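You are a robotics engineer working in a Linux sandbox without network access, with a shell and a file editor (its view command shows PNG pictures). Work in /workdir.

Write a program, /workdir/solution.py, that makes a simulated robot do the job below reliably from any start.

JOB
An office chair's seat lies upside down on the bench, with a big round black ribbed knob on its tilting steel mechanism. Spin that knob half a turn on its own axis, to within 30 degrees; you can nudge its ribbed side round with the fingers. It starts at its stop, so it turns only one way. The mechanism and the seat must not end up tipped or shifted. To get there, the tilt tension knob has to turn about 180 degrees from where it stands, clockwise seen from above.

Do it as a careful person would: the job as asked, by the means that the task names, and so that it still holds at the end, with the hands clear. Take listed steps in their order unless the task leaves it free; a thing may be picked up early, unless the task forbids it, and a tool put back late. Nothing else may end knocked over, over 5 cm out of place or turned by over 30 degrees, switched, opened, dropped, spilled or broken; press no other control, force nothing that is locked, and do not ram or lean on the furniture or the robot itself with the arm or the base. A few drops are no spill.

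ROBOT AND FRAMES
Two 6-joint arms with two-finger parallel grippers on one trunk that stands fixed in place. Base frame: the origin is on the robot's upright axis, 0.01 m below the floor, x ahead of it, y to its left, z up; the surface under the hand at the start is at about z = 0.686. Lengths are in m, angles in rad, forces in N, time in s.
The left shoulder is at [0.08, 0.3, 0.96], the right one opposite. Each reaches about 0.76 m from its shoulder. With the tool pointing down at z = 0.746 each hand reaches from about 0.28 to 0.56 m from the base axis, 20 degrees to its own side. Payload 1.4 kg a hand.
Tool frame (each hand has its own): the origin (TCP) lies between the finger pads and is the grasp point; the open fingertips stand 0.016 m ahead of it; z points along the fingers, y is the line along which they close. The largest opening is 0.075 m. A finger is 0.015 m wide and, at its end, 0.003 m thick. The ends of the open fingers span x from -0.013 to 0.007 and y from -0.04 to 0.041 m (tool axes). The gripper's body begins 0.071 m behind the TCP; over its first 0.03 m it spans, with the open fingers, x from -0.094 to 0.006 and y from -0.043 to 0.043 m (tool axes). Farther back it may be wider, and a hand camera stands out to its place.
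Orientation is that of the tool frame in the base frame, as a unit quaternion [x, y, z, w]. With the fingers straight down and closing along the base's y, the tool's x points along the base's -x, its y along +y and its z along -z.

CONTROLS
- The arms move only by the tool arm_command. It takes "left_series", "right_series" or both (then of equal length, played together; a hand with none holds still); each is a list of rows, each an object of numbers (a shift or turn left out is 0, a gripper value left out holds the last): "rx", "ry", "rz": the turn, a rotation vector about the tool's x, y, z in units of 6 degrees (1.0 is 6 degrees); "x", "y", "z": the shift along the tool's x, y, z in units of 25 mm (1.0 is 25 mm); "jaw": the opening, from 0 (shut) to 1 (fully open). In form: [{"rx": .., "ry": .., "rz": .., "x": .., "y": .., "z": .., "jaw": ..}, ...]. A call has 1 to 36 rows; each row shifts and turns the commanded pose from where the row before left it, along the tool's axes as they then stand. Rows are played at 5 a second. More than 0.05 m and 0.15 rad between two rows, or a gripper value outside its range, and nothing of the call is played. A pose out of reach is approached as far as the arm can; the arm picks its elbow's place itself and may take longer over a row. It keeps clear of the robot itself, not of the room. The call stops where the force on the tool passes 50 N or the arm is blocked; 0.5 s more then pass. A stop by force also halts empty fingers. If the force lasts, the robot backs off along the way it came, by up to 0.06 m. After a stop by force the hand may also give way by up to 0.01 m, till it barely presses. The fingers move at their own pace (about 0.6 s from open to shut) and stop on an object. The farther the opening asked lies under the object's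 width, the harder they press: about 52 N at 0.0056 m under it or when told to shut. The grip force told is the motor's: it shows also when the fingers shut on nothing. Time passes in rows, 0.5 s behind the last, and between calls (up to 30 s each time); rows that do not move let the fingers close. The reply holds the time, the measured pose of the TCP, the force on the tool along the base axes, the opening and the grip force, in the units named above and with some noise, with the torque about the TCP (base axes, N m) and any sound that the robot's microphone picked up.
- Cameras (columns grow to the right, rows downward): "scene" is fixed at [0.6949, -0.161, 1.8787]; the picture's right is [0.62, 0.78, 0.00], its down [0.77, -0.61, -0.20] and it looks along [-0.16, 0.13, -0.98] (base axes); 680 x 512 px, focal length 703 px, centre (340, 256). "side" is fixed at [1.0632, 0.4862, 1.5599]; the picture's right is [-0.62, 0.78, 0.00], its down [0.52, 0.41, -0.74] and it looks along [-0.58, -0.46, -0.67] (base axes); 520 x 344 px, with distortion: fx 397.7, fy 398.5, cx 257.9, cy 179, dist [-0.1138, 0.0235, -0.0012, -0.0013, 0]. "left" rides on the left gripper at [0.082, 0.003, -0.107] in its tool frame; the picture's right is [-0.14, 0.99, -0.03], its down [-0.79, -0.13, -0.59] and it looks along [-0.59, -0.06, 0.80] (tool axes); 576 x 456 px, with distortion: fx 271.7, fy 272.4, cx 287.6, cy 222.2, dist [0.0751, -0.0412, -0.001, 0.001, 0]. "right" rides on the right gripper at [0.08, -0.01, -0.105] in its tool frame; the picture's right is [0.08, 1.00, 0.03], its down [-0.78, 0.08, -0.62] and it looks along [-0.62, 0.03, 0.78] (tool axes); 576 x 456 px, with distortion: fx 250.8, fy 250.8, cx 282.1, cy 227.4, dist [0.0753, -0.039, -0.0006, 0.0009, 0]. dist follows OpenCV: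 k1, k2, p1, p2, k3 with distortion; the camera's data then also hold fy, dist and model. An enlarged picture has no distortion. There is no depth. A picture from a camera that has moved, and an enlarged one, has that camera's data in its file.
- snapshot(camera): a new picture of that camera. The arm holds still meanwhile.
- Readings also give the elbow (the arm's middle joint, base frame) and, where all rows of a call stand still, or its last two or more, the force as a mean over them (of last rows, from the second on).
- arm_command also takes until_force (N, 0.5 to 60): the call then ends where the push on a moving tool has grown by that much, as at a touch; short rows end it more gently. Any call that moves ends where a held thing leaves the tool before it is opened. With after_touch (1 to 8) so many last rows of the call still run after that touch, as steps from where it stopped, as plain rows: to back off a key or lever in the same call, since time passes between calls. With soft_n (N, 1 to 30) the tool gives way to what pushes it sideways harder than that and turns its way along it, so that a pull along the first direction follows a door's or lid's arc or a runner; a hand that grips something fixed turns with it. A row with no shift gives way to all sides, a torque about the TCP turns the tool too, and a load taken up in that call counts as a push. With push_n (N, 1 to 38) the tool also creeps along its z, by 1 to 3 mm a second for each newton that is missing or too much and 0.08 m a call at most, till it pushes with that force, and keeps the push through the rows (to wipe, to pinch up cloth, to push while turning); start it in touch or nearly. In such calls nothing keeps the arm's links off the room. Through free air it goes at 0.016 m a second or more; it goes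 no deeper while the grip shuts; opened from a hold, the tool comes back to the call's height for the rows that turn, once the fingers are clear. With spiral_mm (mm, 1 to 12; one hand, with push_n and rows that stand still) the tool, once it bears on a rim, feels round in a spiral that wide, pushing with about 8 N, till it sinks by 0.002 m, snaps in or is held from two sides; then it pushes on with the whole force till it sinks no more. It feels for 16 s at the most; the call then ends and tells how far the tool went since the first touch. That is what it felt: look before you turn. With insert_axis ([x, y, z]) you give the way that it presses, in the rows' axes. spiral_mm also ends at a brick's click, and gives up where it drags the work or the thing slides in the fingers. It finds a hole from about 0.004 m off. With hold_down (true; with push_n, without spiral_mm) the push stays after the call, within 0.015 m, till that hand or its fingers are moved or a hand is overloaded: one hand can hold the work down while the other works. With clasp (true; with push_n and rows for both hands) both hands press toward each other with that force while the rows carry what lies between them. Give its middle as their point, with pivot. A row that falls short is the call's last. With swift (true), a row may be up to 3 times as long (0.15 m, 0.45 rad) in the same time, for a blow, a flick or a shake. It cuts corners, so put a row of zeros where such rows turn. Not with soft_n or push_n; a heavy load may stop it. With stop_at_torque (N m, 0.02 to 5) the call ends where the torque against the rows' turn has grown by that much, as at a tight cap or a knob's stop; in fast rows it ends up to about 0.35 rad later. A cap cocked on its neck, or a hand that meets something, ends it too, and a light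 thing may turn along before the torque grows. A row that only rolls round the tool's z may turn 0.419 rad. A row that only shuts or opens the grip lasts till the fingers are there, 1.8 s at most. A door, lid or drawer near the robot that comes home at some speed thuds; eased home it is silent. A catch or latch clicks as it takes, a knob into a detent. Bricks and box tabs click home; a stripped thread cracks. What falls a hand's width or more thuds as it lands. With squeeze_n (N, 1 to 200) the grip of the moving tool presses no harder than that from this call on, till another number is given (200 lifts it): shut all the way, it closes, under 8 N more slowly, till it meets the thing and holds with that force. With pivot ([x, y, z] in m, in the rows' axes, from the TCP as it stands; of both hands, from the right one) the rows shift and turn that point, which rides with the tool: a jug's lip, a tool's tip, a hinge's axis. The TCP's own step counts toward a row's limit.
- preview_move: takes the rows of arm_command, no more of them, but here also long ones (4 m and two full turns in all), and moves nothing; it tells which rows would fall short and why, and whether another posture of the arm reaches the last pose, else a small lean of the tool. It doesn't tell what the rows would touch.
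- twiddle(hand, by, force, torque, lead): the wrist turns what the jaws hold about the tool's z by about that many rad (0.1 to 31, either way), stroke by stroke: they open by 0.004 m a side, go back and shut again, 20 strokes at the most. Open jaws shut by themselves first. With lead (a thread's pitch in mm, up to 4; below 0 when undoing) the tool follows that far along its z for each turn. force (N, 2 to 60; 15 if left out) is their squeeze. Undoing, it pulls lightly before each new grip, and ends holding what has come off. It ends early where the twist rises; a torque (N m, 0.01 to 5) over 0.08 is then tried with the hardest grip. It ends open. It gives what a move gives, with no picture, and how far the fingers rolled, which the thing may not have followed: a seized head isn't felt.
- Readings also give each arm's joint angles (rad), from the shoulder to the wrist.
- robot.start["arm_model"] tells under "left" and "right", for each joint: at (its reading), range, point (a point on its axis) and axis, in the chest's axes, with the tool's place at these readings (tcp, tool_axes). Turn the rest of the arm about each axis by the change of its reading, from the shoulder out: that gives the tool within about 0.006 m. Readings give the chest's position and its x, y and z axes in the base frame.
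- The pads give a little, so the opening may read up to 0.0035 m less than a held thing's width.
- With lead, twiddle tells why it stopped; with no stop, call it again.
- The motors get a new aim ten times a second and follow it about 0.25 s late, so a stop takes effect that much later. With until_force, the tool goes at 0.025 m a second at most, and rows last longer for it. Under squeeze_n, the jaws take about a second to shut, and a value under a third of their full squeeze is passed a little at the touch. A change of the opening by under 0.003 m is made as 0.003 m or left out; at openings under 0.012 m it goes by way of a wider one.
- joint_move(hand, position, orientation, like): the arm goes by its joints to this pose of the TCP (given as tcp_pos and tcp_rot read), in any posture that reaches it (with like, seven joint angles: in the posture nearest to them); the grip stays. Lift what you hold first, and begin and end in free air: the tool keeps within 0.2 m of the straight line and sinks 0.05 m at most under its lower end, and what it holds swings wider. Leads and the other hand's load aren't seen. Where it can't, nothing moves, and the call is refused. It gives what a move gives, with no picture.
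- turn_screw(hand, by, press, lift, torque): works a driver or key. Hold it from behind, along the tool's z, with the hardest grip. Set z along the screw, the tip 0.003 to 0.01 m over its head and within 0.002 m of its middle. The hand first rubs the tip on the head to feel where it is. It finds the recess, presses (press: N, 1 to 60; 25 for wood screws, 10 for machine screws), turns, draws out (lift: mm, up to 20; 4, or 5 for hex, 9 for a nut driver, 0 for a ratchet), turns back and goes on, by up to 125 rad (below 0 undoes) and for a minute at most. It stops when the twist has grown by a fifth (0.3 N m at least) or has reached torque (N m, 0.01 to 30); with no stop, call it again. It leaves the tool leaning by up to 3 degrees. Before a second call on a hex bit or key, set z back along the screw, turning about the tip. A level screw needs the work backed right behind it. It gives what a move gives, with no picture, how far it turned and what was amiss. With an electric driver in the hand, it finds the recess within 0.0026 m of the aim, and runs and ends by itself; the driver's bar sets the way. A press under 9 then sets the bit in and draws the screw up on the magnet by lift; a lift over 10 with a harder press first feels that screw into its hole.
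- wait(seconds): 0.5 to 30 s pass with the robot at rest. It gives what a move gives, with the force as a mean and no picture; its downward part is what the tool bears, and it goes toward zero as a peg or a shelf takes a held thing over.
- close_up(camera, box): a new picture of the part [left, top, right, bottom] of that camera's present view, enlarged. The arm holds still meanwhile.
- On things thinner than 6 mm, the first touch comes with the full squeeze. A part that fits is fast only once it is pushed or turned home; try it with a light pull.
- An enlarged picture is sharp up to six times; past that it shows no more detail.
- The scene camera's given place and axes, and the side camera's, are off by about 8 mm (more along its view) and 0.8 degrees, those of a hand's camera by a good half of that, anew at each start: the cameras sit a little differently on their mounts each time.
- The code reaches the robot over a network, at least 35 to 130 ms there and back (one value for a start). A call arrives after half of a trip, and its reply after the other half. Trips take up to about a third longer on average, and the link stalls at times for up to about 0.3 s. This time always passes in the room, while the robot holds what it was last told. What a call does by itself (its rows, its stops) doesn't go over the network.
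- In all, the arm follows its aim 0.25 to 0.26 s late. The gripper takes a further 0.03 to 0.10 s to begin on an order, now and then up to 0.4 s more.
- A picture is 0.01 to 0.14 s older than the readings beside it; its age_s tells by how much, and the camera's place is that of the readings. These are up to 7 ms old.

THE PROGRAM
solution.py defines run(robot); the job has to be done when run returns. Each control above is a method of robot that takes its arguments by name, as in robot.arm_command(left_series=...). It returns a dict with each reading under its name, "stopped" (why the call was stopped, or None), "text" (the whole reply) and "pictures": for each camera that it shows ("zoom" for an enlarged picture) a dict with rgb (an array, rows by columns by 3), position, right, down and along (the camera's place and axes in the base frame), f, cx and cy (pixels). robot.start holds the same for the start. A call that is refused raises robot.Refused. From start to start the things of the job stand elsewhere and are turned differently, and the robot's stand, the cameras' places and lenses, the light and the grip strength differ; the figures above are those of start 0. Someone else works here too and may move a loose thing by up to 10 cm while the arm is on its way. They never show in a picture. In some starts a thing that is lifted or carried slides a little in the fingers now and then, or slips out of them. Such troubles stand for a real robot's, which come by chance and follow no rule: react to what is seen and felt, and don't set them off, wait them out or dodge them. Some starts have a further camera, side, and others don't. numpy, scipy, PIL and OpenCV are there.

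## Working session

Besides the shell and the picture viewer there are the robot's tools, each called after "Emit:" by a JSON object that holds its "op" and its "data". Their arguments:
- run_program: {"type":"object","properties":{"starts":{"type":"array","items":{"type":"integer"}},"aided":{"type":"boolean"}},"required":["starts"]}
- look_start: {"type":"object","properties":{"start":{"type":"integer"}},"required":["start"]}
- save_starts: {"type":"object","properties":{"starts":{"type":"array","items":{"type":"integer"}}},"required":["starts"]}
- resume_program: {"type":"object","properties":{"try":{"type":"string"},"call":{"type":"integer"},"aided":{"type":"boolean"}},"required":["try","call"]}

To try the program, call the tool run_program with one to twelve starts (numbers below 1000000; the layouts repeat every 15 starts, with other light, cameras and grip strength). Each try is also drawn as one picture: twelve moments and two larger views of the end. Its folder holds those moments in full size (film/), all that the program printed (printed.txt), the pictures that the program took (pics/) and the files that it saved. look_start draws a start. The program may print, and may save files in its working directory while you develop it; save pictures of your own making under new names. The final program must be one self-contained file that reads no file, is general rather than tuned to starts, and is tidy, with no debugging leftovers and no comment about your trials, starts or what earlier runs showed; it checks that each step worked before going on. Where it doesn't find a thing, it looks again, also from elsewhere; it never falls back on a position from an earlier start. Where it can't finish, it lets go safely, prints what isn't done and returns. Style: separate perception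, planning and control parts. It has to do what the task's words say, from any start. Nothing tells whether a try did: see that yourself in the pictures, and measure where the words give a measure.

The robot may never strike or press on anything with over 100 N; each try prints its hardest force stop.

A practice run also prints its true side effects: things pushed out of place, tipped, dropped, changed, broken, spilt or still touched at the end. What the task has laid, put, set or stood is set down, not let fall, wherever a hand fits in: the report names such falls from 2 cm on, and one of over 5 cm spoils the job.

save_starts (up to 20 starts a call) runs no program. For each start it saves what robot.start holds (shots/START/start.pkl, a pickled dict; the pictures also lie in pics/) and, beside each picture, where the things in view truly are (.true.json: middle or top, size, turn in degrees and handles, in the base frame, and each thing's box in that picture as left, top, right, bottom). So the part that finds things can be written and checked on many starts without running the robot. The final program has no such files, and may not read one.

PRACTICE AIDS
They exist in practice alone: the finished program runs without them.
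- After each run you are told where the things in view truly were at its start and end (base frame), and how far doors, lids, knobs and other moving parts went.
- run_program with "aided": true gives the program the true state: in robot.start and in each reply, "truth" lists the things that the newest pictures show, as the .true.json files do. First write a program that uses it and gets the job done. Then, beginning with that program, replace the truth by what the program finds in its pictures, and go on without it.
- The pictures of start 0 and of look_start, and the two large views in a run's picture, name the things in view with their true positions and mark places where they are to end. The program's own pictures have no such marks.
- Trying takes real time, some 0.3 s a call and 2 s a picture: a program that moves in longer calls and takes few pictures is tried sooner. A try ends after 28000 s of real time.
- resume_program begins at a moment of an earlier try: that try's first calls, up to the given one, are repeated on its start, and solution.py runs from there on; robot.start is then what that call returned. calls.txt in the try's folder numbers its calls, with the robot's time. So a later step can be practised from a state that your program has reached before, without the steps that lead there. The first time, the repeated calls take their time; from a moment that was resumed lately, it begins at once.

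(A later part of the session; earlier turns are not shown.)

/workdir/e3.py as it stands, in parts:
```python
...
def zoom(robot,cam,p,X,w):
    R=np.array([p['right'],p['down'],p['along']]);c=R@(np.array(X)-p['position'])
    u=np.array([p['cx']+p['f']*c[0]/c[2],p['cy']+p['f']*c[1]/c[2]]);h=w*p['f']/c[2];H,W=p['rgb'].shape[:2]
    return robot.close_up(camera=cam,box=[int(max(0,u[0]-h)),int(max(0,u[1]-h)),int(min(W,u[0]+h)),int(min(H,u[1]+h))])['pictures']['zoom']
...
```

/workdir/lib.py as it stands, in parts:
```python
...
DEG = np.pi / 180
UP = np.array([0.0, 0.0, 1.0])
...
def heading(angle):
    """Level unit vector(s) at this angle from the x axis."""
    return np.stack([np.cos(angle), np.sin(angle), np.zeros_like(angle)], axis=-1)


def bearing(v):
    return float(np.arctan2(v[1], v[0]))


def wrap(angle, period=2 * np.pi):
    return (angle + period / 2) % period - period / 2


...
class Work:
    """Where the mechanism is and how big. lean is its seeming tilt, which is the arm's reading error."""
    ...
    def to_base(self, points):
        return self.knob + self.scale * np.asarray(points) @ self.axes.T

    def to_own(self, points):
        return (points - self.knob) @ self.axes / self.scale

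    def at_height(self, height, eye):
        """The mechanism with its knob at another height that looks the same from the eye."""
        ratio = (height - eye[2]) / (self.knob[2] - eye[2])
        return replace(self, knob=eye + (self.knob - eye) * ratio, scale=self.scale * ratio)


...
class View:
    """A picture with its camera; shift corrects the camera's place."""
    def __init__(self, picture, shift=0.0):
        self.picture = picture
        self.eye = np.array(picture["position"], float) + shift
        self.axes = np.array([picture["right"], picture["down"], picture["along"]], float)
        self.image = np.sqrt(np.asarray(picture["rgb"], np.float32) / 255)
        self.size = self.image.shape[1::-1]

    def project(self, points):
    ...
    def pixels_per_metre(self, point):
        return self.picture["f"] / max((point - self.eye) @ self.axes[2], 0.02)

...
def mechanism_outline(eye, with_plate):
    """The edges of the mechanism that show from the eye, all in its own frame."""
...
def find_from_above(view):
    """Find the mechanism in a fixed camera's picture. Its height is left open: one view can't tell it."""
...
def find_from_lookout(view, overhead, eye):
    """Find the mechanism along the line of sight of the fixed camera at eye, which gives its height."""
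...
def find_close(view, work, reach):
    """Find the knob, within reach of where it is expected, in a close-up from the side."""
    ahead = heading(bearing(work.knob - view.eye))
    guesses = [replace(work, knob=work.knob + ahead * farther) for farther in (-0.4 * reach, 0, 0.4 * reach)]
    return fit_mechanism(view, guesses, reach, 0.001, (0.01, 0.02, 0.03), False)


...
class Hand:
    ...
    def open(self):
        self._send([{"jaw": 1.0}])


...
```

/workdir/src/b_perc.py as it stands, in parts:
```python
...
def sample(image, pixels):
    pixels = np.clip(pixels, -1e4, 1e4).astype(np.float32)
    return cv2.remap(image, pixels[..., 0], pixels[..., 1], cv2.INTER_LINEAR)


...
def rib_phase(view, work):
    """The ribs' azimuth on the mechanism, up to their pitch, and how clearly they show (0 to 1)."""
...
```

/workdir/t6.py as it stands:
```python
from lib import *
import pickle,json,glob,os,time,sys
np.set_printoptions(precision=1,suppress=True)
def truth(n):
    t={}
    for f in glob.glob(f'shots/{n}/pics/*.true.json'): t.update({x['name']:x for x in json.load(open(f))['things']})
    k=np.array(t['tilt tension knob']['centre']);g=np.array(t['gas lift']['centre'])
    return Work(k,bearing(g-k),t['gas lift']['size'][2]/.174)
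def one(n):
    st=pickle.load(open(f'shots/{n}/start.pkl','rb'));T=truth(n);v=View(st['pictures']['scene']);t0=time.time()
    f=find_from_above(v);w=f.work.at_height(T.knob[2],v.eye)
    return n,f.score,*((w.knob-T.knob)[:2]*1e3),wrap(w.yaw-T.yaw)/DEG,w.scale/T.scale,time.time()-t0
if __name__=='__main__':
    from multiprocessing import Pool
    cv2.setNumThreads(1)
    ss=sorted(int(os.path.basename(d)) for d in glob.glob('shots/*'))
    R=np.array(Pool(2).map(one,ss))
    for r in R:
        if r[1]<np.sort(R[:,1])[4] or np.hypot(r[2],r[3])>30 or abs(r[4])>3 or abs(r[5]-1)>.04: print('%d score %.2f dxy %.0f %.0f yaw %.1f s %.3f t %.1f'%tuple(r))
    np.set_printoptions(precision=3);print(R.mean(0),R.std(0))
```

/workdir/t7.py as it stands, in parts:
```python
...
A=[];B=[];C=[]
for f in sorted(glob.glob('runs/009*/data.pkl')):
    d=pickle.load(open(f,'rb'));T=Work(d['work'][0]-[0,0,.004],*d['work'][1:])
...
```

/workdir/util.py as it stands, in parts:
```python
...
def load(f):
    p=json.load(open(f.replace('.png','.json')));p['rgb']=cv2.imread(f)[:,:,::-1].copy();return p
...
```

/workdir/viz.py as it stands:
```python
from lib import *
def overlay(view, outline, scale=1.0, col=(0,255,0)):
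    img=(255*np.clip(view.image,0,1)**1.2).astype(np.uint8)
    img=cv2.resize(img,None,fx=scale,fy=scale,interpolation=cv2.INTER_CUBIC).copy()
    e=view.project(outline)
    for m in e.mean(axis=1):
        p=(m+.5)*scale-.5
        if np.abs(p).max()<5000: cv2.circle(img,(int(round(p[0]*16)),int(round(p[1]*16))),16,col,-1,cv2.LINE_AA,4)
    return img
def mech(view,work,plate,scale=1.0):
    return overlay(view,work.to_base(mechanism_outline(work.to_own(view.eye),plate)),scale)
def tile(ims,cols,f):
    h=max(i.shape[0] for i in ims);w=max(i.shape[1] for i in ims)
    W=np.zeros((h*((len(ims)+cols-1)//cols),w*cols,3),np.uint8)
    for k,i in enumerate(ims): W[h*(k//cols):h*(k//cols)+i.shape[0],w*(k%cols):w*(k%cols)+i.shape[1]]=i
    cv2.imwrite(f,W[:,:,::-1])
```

```bash
cd /workdir && grep -n swing runs/011_start1/log.txt; sed -n '26,44p' runs/011_start1/log.txt | sed 's/  */ /g' | cut -c1-150; ls runs/011_start1/film runs/011_start1/pics | head -50 | tr '\n' ' '
```

```text
2:    swing left room 0.0 az 117.2 pitch 20
3:    swing right room 4.7 az 259.7 pitch 24
7:    swing right room 12.6 az 266.4 pitch 24
 ribs 1.1 clarity 0.68 (before: 0.0)
t31 rows 1 jaw lag [-2.7 1.2 -1.2] [ 0.3 0.7 0.3] F [-3.3 0.7 -0.3] Tz 0.1 open 55.6 20.4 KNOB 0.0 d[ 0.0 0.0 0.0] LIFT d[ 0.0 0.0 0.0]
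t33 rows 9 lag [ 3.5 0.2 -2.7] [-0.4 1.5 -3.1] F [ 1.2 -2.8 1.9] Tz 0.1 open 55.6 19.9 KNOB 14.4 d[ 0.0 0.0 0.0] LIFT d[ 0.0 0.0 0.0]
t34 rows 1 jaw lag [ 0.1 1.7 -0.2] [-0.2 0.0 -0.3] F [-3.2 -2.4 1.8] Tz 0.06 open 74.7 0.0 KNOB 14.4 d[ 0.0 0.0 0.0] LIFT d[ 0.0 0.0 0.0]
t37 rows 9 lag [-1.0 -0.3 -5.3] [ 0.1 0.5 0.3] F [-12.3 -1.4 2.2] Tz -0.05 open 74.7 0.1 KNOB 14.4 d[ 0.0 0.0 0.0] LIFT d[ 0.0 0.0 0.0]
 find_close 0.53 [615.3 -26.4 804.9] yaw 150.2 s 0.972 [-0.3 -5.7] TCP back/side/up [-0.4 1.9 3.2]
t38 rows 1 lag [ 0.5 -0.7 -6.1] [-0.3 0.3 -0.0] F [-4.2 0.5 0.2] Tz -0.01 open 74.7 0.0 KNOB 14.4 d[ 0.0 0.0 0.0] LIFT d[ 0.0 0.0 0.0]
t39 rows 1 lag [ 0.7 -2.2 -6.5] [-0.5 0.2 -0.2] F [-13.8 -2.4 2.1] Tz 0.06 open 74.7 0.1 KNOB 14.4 d[ 0.0 0.0 0.0] LIFT d[ 0.0 0.0 0.0]
 find_close 0.51 [617.3 -27.9 805.0] yaw 150.0 s 0.972 [-0.5 -5.8] TCP back/side/up [ 0.4 2.4 0.5]
 ribs -13.0 clarity 0.69 (before: 0.8)
t41 rows 1 jaw lag [-1.8 -1.5 -4.3] [-0.1 0.8 -0.1] F [-9.4 -0.8 0.4] Tz 0.01 open 56.8 20.9 KNOB 14.3 d[ 0.0 -1.0 0.0] LIFT d[ 0.0 0.0 0.0]
t43 rows 9 lag [ 7.0 -5.9 -5.2] [-1.3 0.7 -3.8] F [ 3.8 -0.8 0.6] Tz 0.13 open 56.8 20.7 KNOB 28.1 d[ 0.0 -1.0 0.0] LIFT d[ 0.0 0.0 0.0]
t44 rows 1 jaw lag [ 1.2 -0.5 -1.1] [ 0.0 0.2 -0.5] F [ 2.3 -0.4 -0.6] Tz 0.09 open 74.7 0.2 KNOB 28.1 d[ 0.0 -1.0 0.0] LIFT d[ 0.0 0.0 0.0]
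t46 rows 9 lag [-1.1 -0.2 -5.1] [-0.1 0.4 0.3] F [-7.6 -0.4 1.4] Tz -0.04 open 74.7 0.1 KNOB 28.1 d[ 0.0 -1.0 0.0] LIFT d[ 0.0 0.0 0.0]
 find_close 0.51 [617.7 -28.1 804.7] yaw 150.1 s 0.972 [-1.0 -5.5] TCP back/side/up [ 3.2 -1.4 -0.8]
 ribs 3.0 clarity 0.67 (before: 14.9)
t48 rows 1 jaw lag [-0.1 -0.5 -4.3] [-0.1 0.1 -0.0] F [ 1.6 0.6 1.0] Tz -0.08 open 55.8 20.4 KNOB 28.0 d[ 0.0 -1.0 0.0] LIFT d[ 0.0 0.0 0.0]
t51 rows 9 lag [ 8.6 -5.0 -5.3] [-1.5 0.2 -4.2] F [ 2.8 -1.7 2.0] Tz 0.09 open 55.8 20.3 KNOB 40.7 d[ 0.0 -1.0 0.0] LIFT d[ 0.0 0.0 0.0]
t52 rows 1 jaw lag [ 1.5 0.1 -3.4] [-0.4 0.2 -1.1] F [ 2.5 0.5 0.5] Tz 0.13 open 74.9 0.8 KNOB 40.7 d[ 0.0 -1.0 0.0] LIFT d[ 0.0 0.0 0.0]
runs/011_start1/film: 00_0s.png 01_19s.png 02_31s.png 03_43s.png 04_54s.png 05_66s.png 06_83s.png 07_95s.png 08_107s.png 09_121s.png 10_137s.png 11_151s.png  runs/011_start1/pics: 000_left.json 000_left.png 000_right.json 000_right.png 000_scene.json 000_scene.png 000_side.json 000_side.png 003_right.json 003_right.png 005_zoom.json 005_zoom.png 010_right.json 010_right.png 011_zoom.json 011_zoom.png 017_zoom.json 017_zoom.png 022_zoom.json 022_zoom.png 029_zoom.json 029_zoom.png 032_zoom.json 032_zoom.png 038_zoom.json 038_zoom.png 045_zoom.json 045_zoom.png 051_zoom.json 051_zoom.png 057_zoom.json 057_zoom.png 064_zoom.json 064_zoom.png 070_zoom.json 
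```

View /workdir/runs/011_start1/film.png

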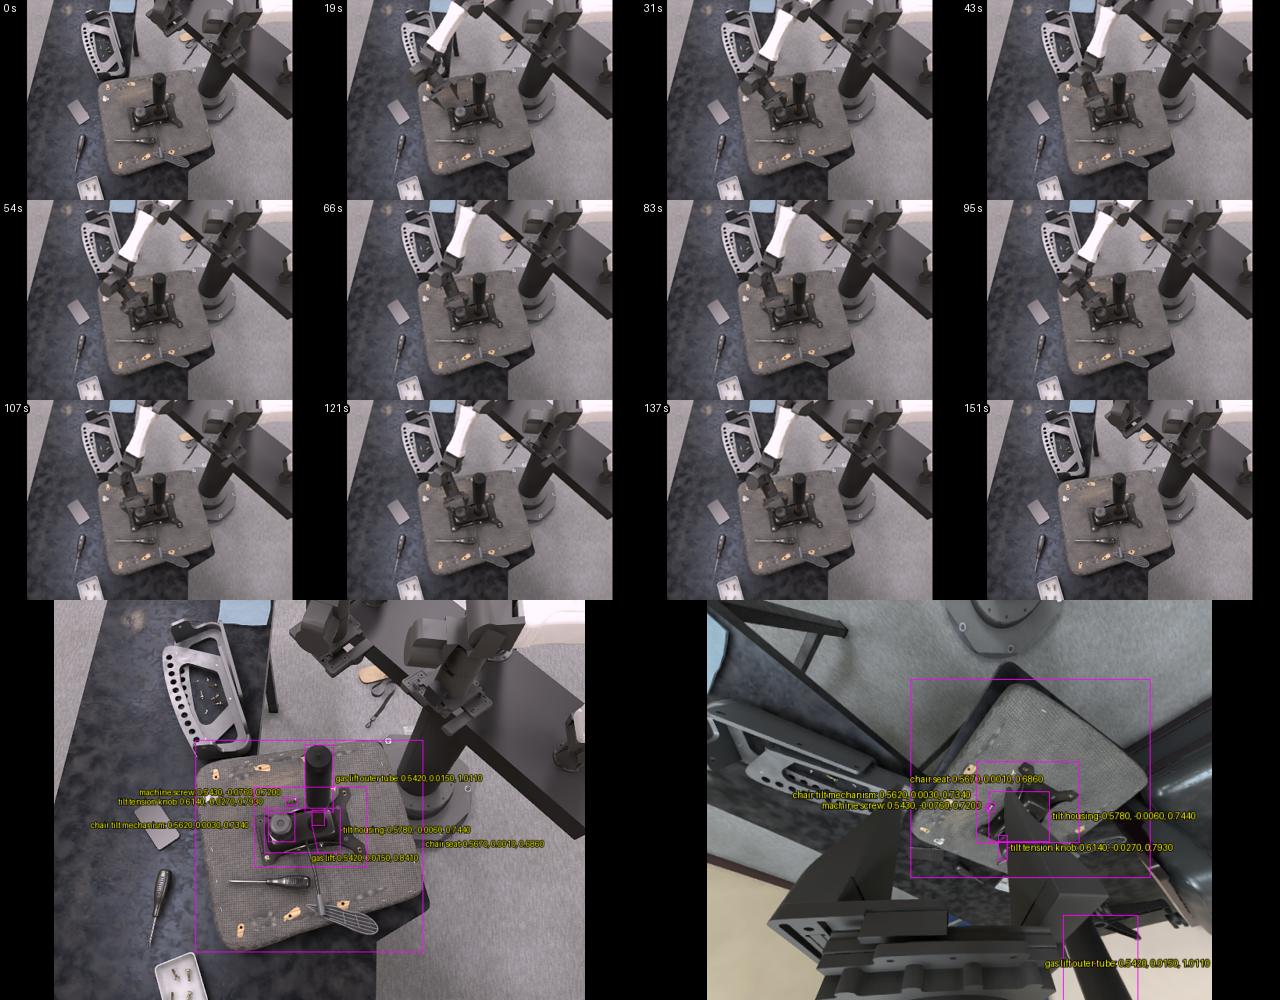

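```bash
cd /workdir && cat > t11.py <<'EOF'
from t6 import *
def one(n):
    st=pickle.load(open(f'shots/{n}/start.pkl','rb'));T=truth(n);r=[n]
    p=dict(st['pictures']['scene']);v=View(p);pts=v.project(T.to_base(mechanism_outline(T.to_own(v.eye),True))).reshape(-1,2)
    m=np.zeros(p['rgb'].shape[:2],np.uint8);cv2.fillConvexPoly(m,cv2.convexHull(pts.astype(np.int32)),1);m=cv2.dilate(m,np.ones((25,25)))
    p['rgb']=cv2.inpaint(np.ascontiguousarray(p['rgb']),m,3,cv2.INPAINT_TELEA);f=find_from_above(View(p));r.append(f.score if f else 0)
    if 'side' in st['pictures']:
        v=View(st['pictures']['side']);f=find_from_above(v)
        if f:
            w=f.work.at_height(T.knob[2],v.eye);r+=[f.score,np.linalg.norm(w.knob-T.knob)<.05 and abs(wrap(w.yaw-T.yaw))<.15]
        else: r+=[0,0]
    else: r+=[np.nan,np.nan]
    return r
if __name__=='__main__':
    from multiprocessing import Pool
    cv2.setNumThreads(1);np.set_printoptions(precision=2,linewidth=200)
    R=np.array(Pool(2).map(one,range(40)),float)
    print('blank',np.sort(R[:,1]));print('side right',np.sort(R[R[:,3]==1,2]));print('side wrong',np.sort(R[R[:,3]==0,2]))
EOF
python3 t11.py
cat > t12.py <<'EOF'
from lib import *
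import pickle,glob
np.set_printoptions(precision=2,suppress=True,linewidth=200)
rng=np.random.default_rng(0);A=[];B=[]
for f in sorted(glob.glob('runs/009*/data.pkl')):
    d=pickle.load(open(f,'rb'));T=Work(d['work'][0]-[0,0,.004],*d['work'][1:]);eye=np.array(d['scene']['position'])
    lv=View(d['views'][0][1]);ref=find_from_lookout(lv,T,eye).work
    cv=View(d['views'][1][2]);refc=find_close(cv,ref,.03).work
    for k in range(12):
        dd=heading(rng.uniform(0,7))*rng.uniform(.02,.12)
        l=find_from_lookout(lv,replace(T,knob=T.knob+dd),eye)
        A.append((l.score,np.linalg.norm(lv.project(l.work.knob)-lv.project(ref.knob))/lv.pixels_per_metre(ref.knob)*1e3,l.work.scale/ref.scale))
        dd=heading(rng.uniform(0,7))*rng.uniform(.01,.08)
        c=find_close(cv,replace(refc,knob=refc.knob+dd),.03);B.append((c.score,np.linalg.norm(c.work.knob-refc.knob)*1e3,np.linalg.norm(dd)*1e3))
A=np.array(A);B=np.array(B)
print('lookout right',np.sort(A[A[:,1]<5,0]),'\nwrong',np.sort(A[A[:,1]>=5,0]))
print('close right',np.sort(B[B[:,1]<5,0]),'\nwrong',np.sort(B[B[:,1]>=5,0]),np.sort(B[B[:,1]>=5,2])[:5])
EOF
python3 t12.py
```

```text
blank [0.13 0.14 0.15 0.15 0.16 0.16 0.16 0.17 0.17 0.18 0.18 0.18 0.18 0.18 0.19 0.19 0.19 0.2  0.2  0.2  0.2  0.2  0.2  0.2  0.21 0.21 0.21 0.21 0.22 0.22 0.23 0.23 0.23 0.24 0.24 0.24 0.24 0.25 0.25
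 0.27]
side right [0.26 0.34 0.36 0.36 0.39 0.4  0.43 0.43 0.43 0.44 0.44 0.45 0.46 0.46 0.46 0.47 0.47 0.47 0.47 0.48 0.48 0.49 0.49 0.49 0.5  0.5  0.5  0.5  0.5  0.51 0.51 0.51 0.52 0.53 0.53 0.55 0.56]
side wrong [0.23 0.3  0.35]
lookout right [0.24 0.28 0.29 0.31 0.34 0.35 0.37 0.39 0.4  0.4  0.4  0.41 0.41 0.42 0.43 0.43 0.43 0.43 0.43 0.43 0.44 0.44 0.44 0.44 0.44 0.44 0.44 0.45 0.45 0.46] 
wrong [0.12 0.13 0.14 0.14 0.15 0.15 0.16 0.16 0.16 0.16 0.16 0.17 0.17 0.17 0.17 0.17 0.18 0.18 0.18 0.18 0.18 0.18 0.19 0.19 0.19 0.2  0.2  0.2  0.2  0.2  0.2  0.21 0.21 0.21 0.21 0.21 0.22 0.22 0.23
 0.24 0.28 0.35]
close right [0.52 0.52 0.52 0.53 0.55 0.56 0.56 0.57 0.57 0.57 0.57 0.57 0.57 0.57 0.58 0.58 0.59 0.59 0.59 0.6  0.6  0.61 0.61] 
wrong [0.16 0.17 0.17 0.18 0.18 0.19 0.2  0.2  0.2  0.2  0.21 0.21 0.21 0.22 0.22 0.22 0.22 0.25 0.25 0.25 0.26 0.26 0.26 0.27 0.28 0.29 0.29 0.29 0.29 0.31 0.31 0.32 0.34 0.34 0.36 0.37 0.37 0.38 0.38
 0.38 0.38 0.39 0.39 0.39 0.4  0.43 0.43 0.43 0.43] [32.79 33.65 37.16 37.22 38.9 ]
```

```bash
cd /workdir && cat > ribs.py <<'EOF'
from viz import *
import pickle,glob,sys
from util import load
def data(pats):
    for d in sorted(sum([glob.glob(p) for p in pats],[])):
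        calls,start=pickle.load(open(d+'/calls.pkl','rb'));zs=sorted(glob.glob(d+'/pics/*zoom.png'));now=0;k=0
        for c in calls:
            if c['kind']=='arm':
                for x in c['rep'].get('truth') or []:
                    if x['name']=='tilt tension knob': now=x['now']
            elif k<len(zs):
                p=load(zs[k]);k+=1;v=View(p);v.eye=c['eye'];yield d,v,Work(*c['work']),now,c
def strip(view,work):
    angles=bearing(work.to_own(view.eye))+np.arange(-60*DEG,60*DEG,.25*DEG)
    side=0.0272*heading(angles)+np.linspace(-0.016,0.02,120)[:,None,None]*UP
    i=sample(view.image,view.project(work.to_base(side)));m=np.median(i);return (np.clip(i/m*.5,0,1)*255).astype(np.uint8)
if __name__=='__main__':
    np.set_printoptions(precision=1,suppress=True,linewidth=200)
    R={};S=[]
    for d,v,w,now,c in data(sys.argv[1:]):
        ph,cl=rib_phase(v,w);R.setdefault(d,[]).append((wrap(ph/DEG+now,30),cl));S.append((cl,strip(v,w),mech(v,w,False,.7)))
    for d,r in R.items(): r=np.array(r);print(d[5:],r[:,0],'%.2f'%r[:,1].min())
    S.sort(key=lambda s:s[0]);tile([np.vstack([s[1][:,:476],s[2]]) for s in S[:6]],3,'a.png')
EOF
python3 ribs.py 'runs/010*' 'runs/011*'
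```

```text
010_start3 [ 2.5  1.8  0.7  0.8  1.3  1.   0.4  0.8 -0.6  0.5 -1.   1.1 -0.1  0.9 -1.3  0.8 -1.2] 0.58
011_start1 [1.5 1.9 2.2 1.1 1.4 1.4 1.1 1.4 0.6 1.5 0.8 0.9 1.2 0.6 1.4 0.8 1.2 0.9 0.7] 0.65
011_start14 [ 3.1  2.   0.8  0.2  0.2  2.4  1.7 -0.  -0.3  0.3  0.2  0.8  0.2  0.9  0.6  0.1  0.3  0.1] 0.54
011_start2 [0.9 1.5 1.9 0.7 0.5 4.3 2.  2.  0.4 1.1 1.7 1.3 1.7 1.  1.3 1.3 1.9 1.3 1.8 0.5] 0.40
011_start4 [  1.2   1.5   0.9   1.1 -14.1  14.6  -0.2 -14.7   0.3 -14.8   0.5 -13.8   0.6 -12.7   0.2 -14.1   1.1] 0.47
011_start5 [ 3.2  1.7  2.   0.   0.2 -0.2  0.5  1.7  0.6  1.3  1.2  1.1  0.7  0.6  0.7  0.6  1.1  1.   0.4] 0.58
011_start6 [3.  2.8 1.9 0.9 1.9 0.5 0.6 1.1 0.5 0.7 0.4 0.5 0.4 1.2 1.2 1.1 1. ] 0.55
011_start7 [-0.1  0.8  0.6 -0.8  0.4  0.2 -0.8 -0.3  0.2  0.2 -0.2  0.3 -0.6  0.5  0.4  0.2 -0.6] 0.47
011_start8 [2.1 1.7 1.1 0.5 2.  2.  0.7 2.2 0.3 1.6 0.5 1.6 0.4 1.9 0.3 1.6 0.1] 0.31
011_start9 [ 0.6  1.8  1.8  1.6  1.4  2.   5.1  1.8  1.9  0.9  3.5  2.2  2.5  2.7  3.5  3.2  2.6  2.2  2.6 -0.1  1.2  4.7  2.3  4.2  1.2] 0.29Traceback (most recent call last):
  File "/workdir/ribs.py", line 23, in <module>
    S.sort(key=lambda s:s[0]);tile([np.vstack([s[1][:,:476],s[2]]) for s in S[:6]],3,'a.png')
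                                    ~~~~~~~~~^^^^^^^^^^^^^^^^^^^^^
    return _nx.concatenate(arrs, 0, dtype=dtype, casting=casting)
           ~~~~~~~~~~~~~~~^^^^^^^^^^^^^^^^^^^^^^^^^^^^^^^^^^^^^^^
ValueError: all the input array dimensions except for the concatenation axis must match exactly, but along dimension 1, the array at index 0 has size 476 and the array at index 1 has size 403
```

View /workdir/a.png

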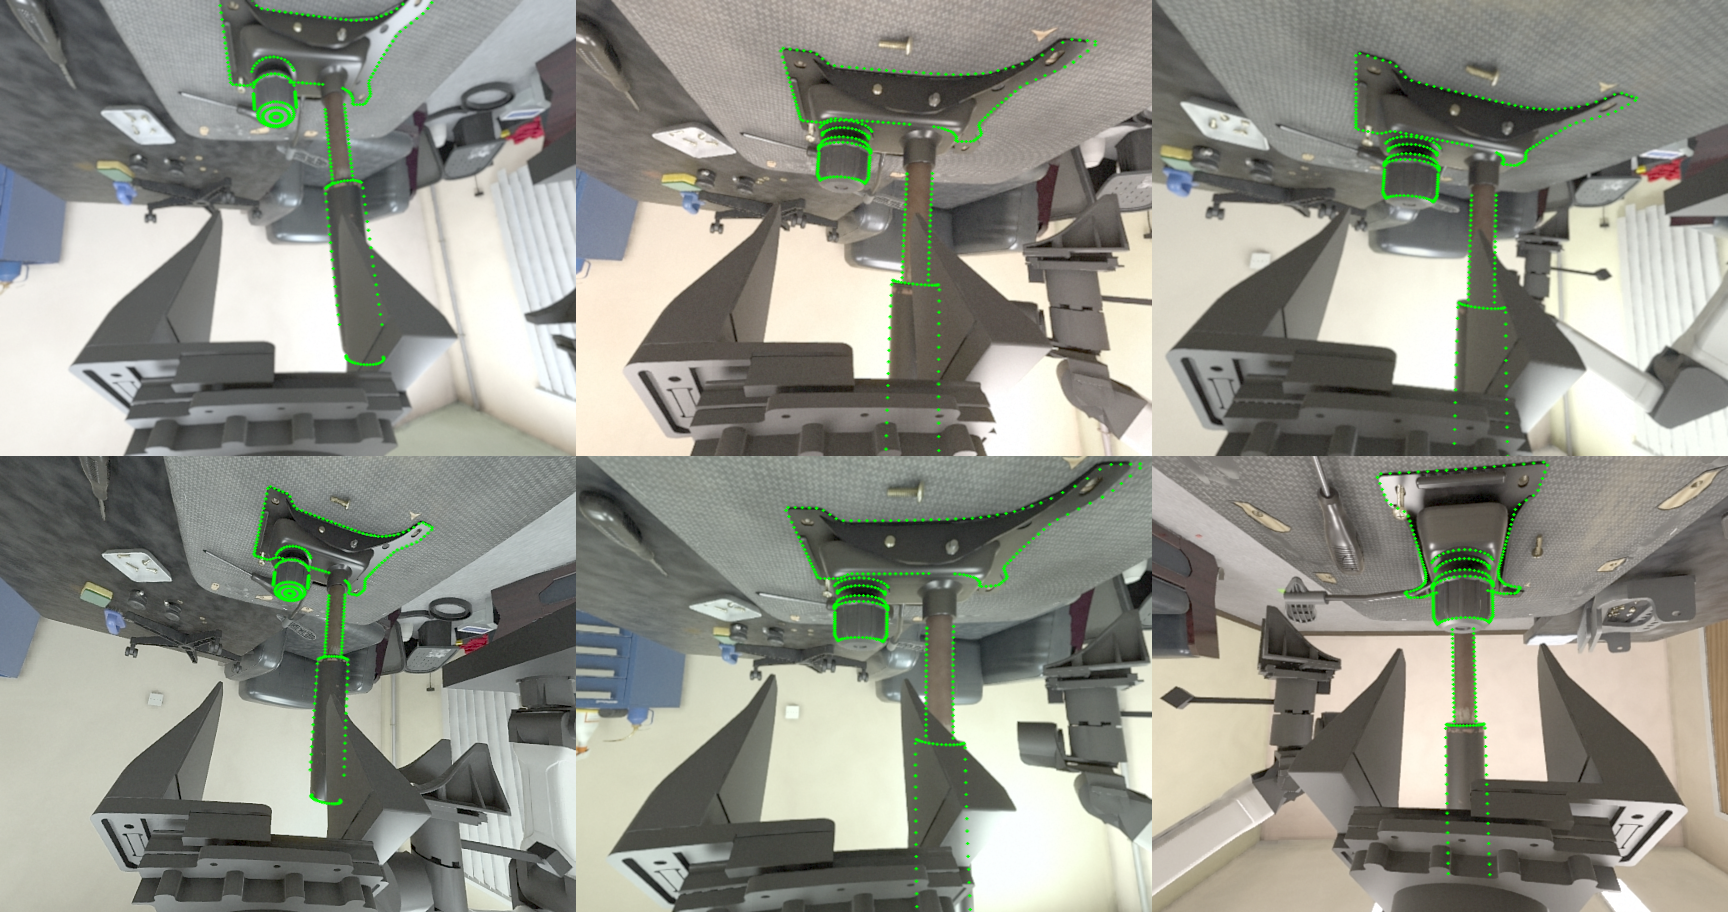

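```bash
cd /workdir && grep -c KNOB runs/011_start4/log.txt; grep -c ' rows ' runs/011_start4/log.txt; sed -i 's/s\[1\]\[:,:476\]/cv2.resize(s[1],(s[2].shape[1],120))/' ribs.py && python3 ribs.py 'runs/011_start[289]' >/dev/null
```

```text
1
62
```

View /workdir/a.png

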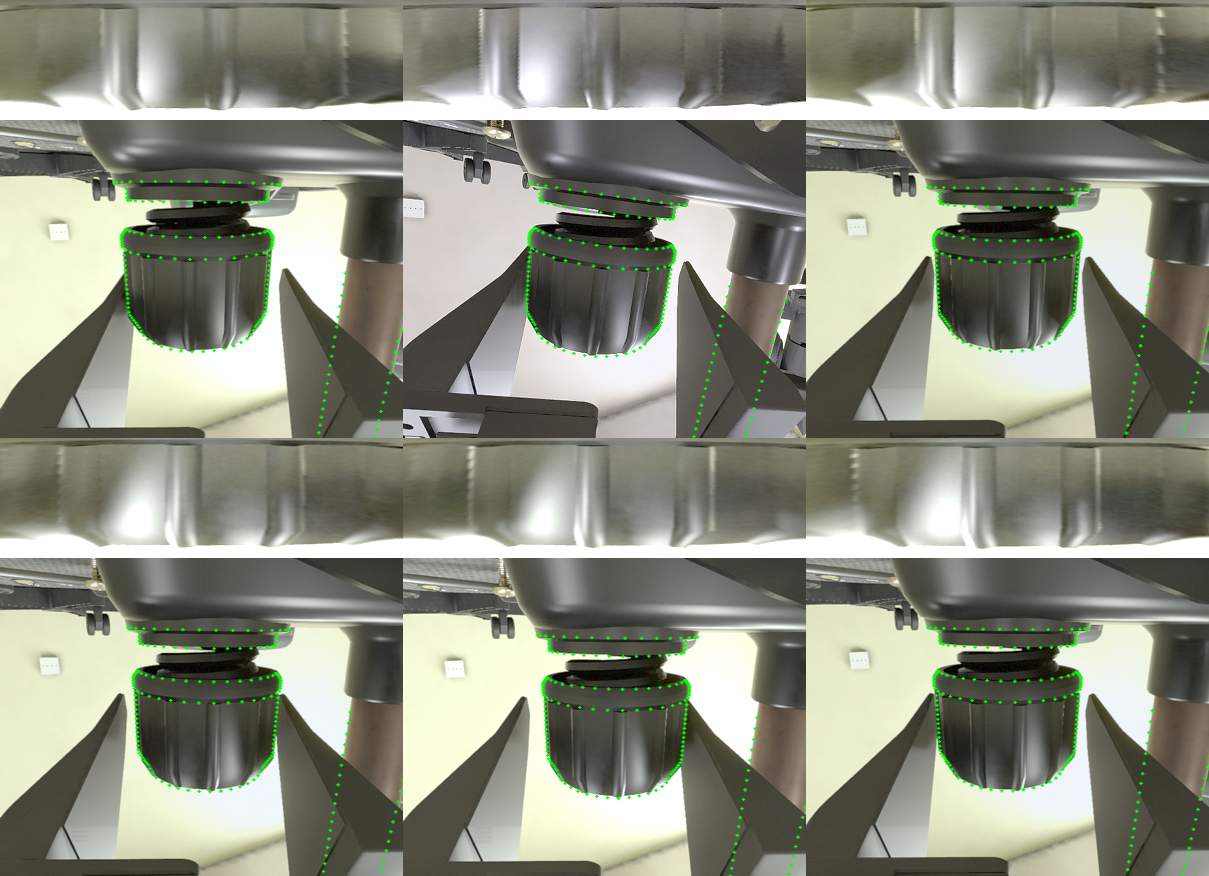

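```bash
cd /workdir && cat > t13.py <<'EOF'
from ribs import *
D=[x for x in data(sys.argv[1:]) if 'start4' not in x[0] or '011' not in x[0]]
def ph(view,work,sig,order,lo,hi,log,span):
    step=.25*DEG
    angles = bearing(work.to_own(view.eye)) + np.arange(-span * DEG, span * DEG, step)
    side = 0.0272 * heading(angles) + np.linspace(lo, hi, 80)[:, None, None] * UP
    profile = sample(view.image, view.project(work.to_base(side))).mean(axis=(0, 2))
    if log: profile=np.log(profile+.02)
    slope = gaussian_filter1d(profile, sig * DEG / step, order=1)
    if order==2: slope=np.gradient(slope)
    relief = np.sqrt(np.abs(slope - np.median(slope)))
    relief=gaussian_filter1d(relief,4)
    window = np.hanning(len(angles))
    relief -= np.average(relief, weights=window)
    wave = np.average(relief * np.exp(1j * RIBS * angles), weights=window)
    return np.angle(wave) / RIBS, abs(wave) / np.sqrt(np.average(relief ** 2, weights=window) / 2 + 1e-12)
for a in product((.5,.8,1.2),(1,2),(-.012,),(.002,.010),(1,),(60,)):
    r=np.array([(lambda p:(wrap(p[0]/DEG+now,30),p[1]))(ph(v,w,*a)) for d,v,w,now,c in D])
    print(a,'err %.2f±%.2f max %.1f clarity min %.2f med %.2f'%(r[:,0].mean(),r[:,0].std(),np.abs(r[:,0]-r[:,0].mean()).max(),r[:,1].min(),np.median(r[:,1])))
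EOF
python3 t13.py 'runs/010*' 'runs/011*'
```

```text
(0.5, 1, -0.012, 0.002, 1, 60) err 1.35±1.10 max 2.7 clarity min 0.46 med 0.75
(0.5, 1, -0.012, 0.01, 1, 60) err 1.31±1.10 max 2.8 clarity min 0.40 med 0.77
(0.5, 2, -0.012, 0.002, 1, 60) err 1.17±1.08 max 2.7 clarity min 0.47 med 0.63
(0.5, 2, -0.012, 0.01, 1, 60) err 1.06±0.97 max 2.5 clarity min 0.52 med 0.70
(0.8, 1, -0.012, 0.002, 1, 60) err 1.45±1.19 max 3.0 clarity min 0.40 med 0.77
(0.8, 1, -0.012, 0.01, 1, 60) err 1.40±1.22 max 4.1 clarity min 0.32 med 0.78
(0.8, 2, -0.012, 0.002, 1, 60) err 1.32±1.13 max 2.9 clarity min 0.52 med 0.67
(0.8, 2, -0.012, 0.01, 1, 60) err 1.23±1.04 max 2.9 clarity min 0.58 med 0.73
(1.2, 1, -0.012, 0.002, 1, 60) err 1.54±1.38 max 3.6 clarity min 0.26 med 0.77
(1.2, 1, -0.012, 0.01, 1, 60) err 1.43±1.48 max 5.1 clarity min 0.17 med 0.75
(1.2, 2, -0.012, 0.002, 1, 60) err 1.44±1.24 max 3.3 clarity min 0.50 med 0.74
(1.2, 2, -0.012, 0.01, 1, 60) err 1.28±1.19 max 3.0 clarity min 0.58 med 0.75
```

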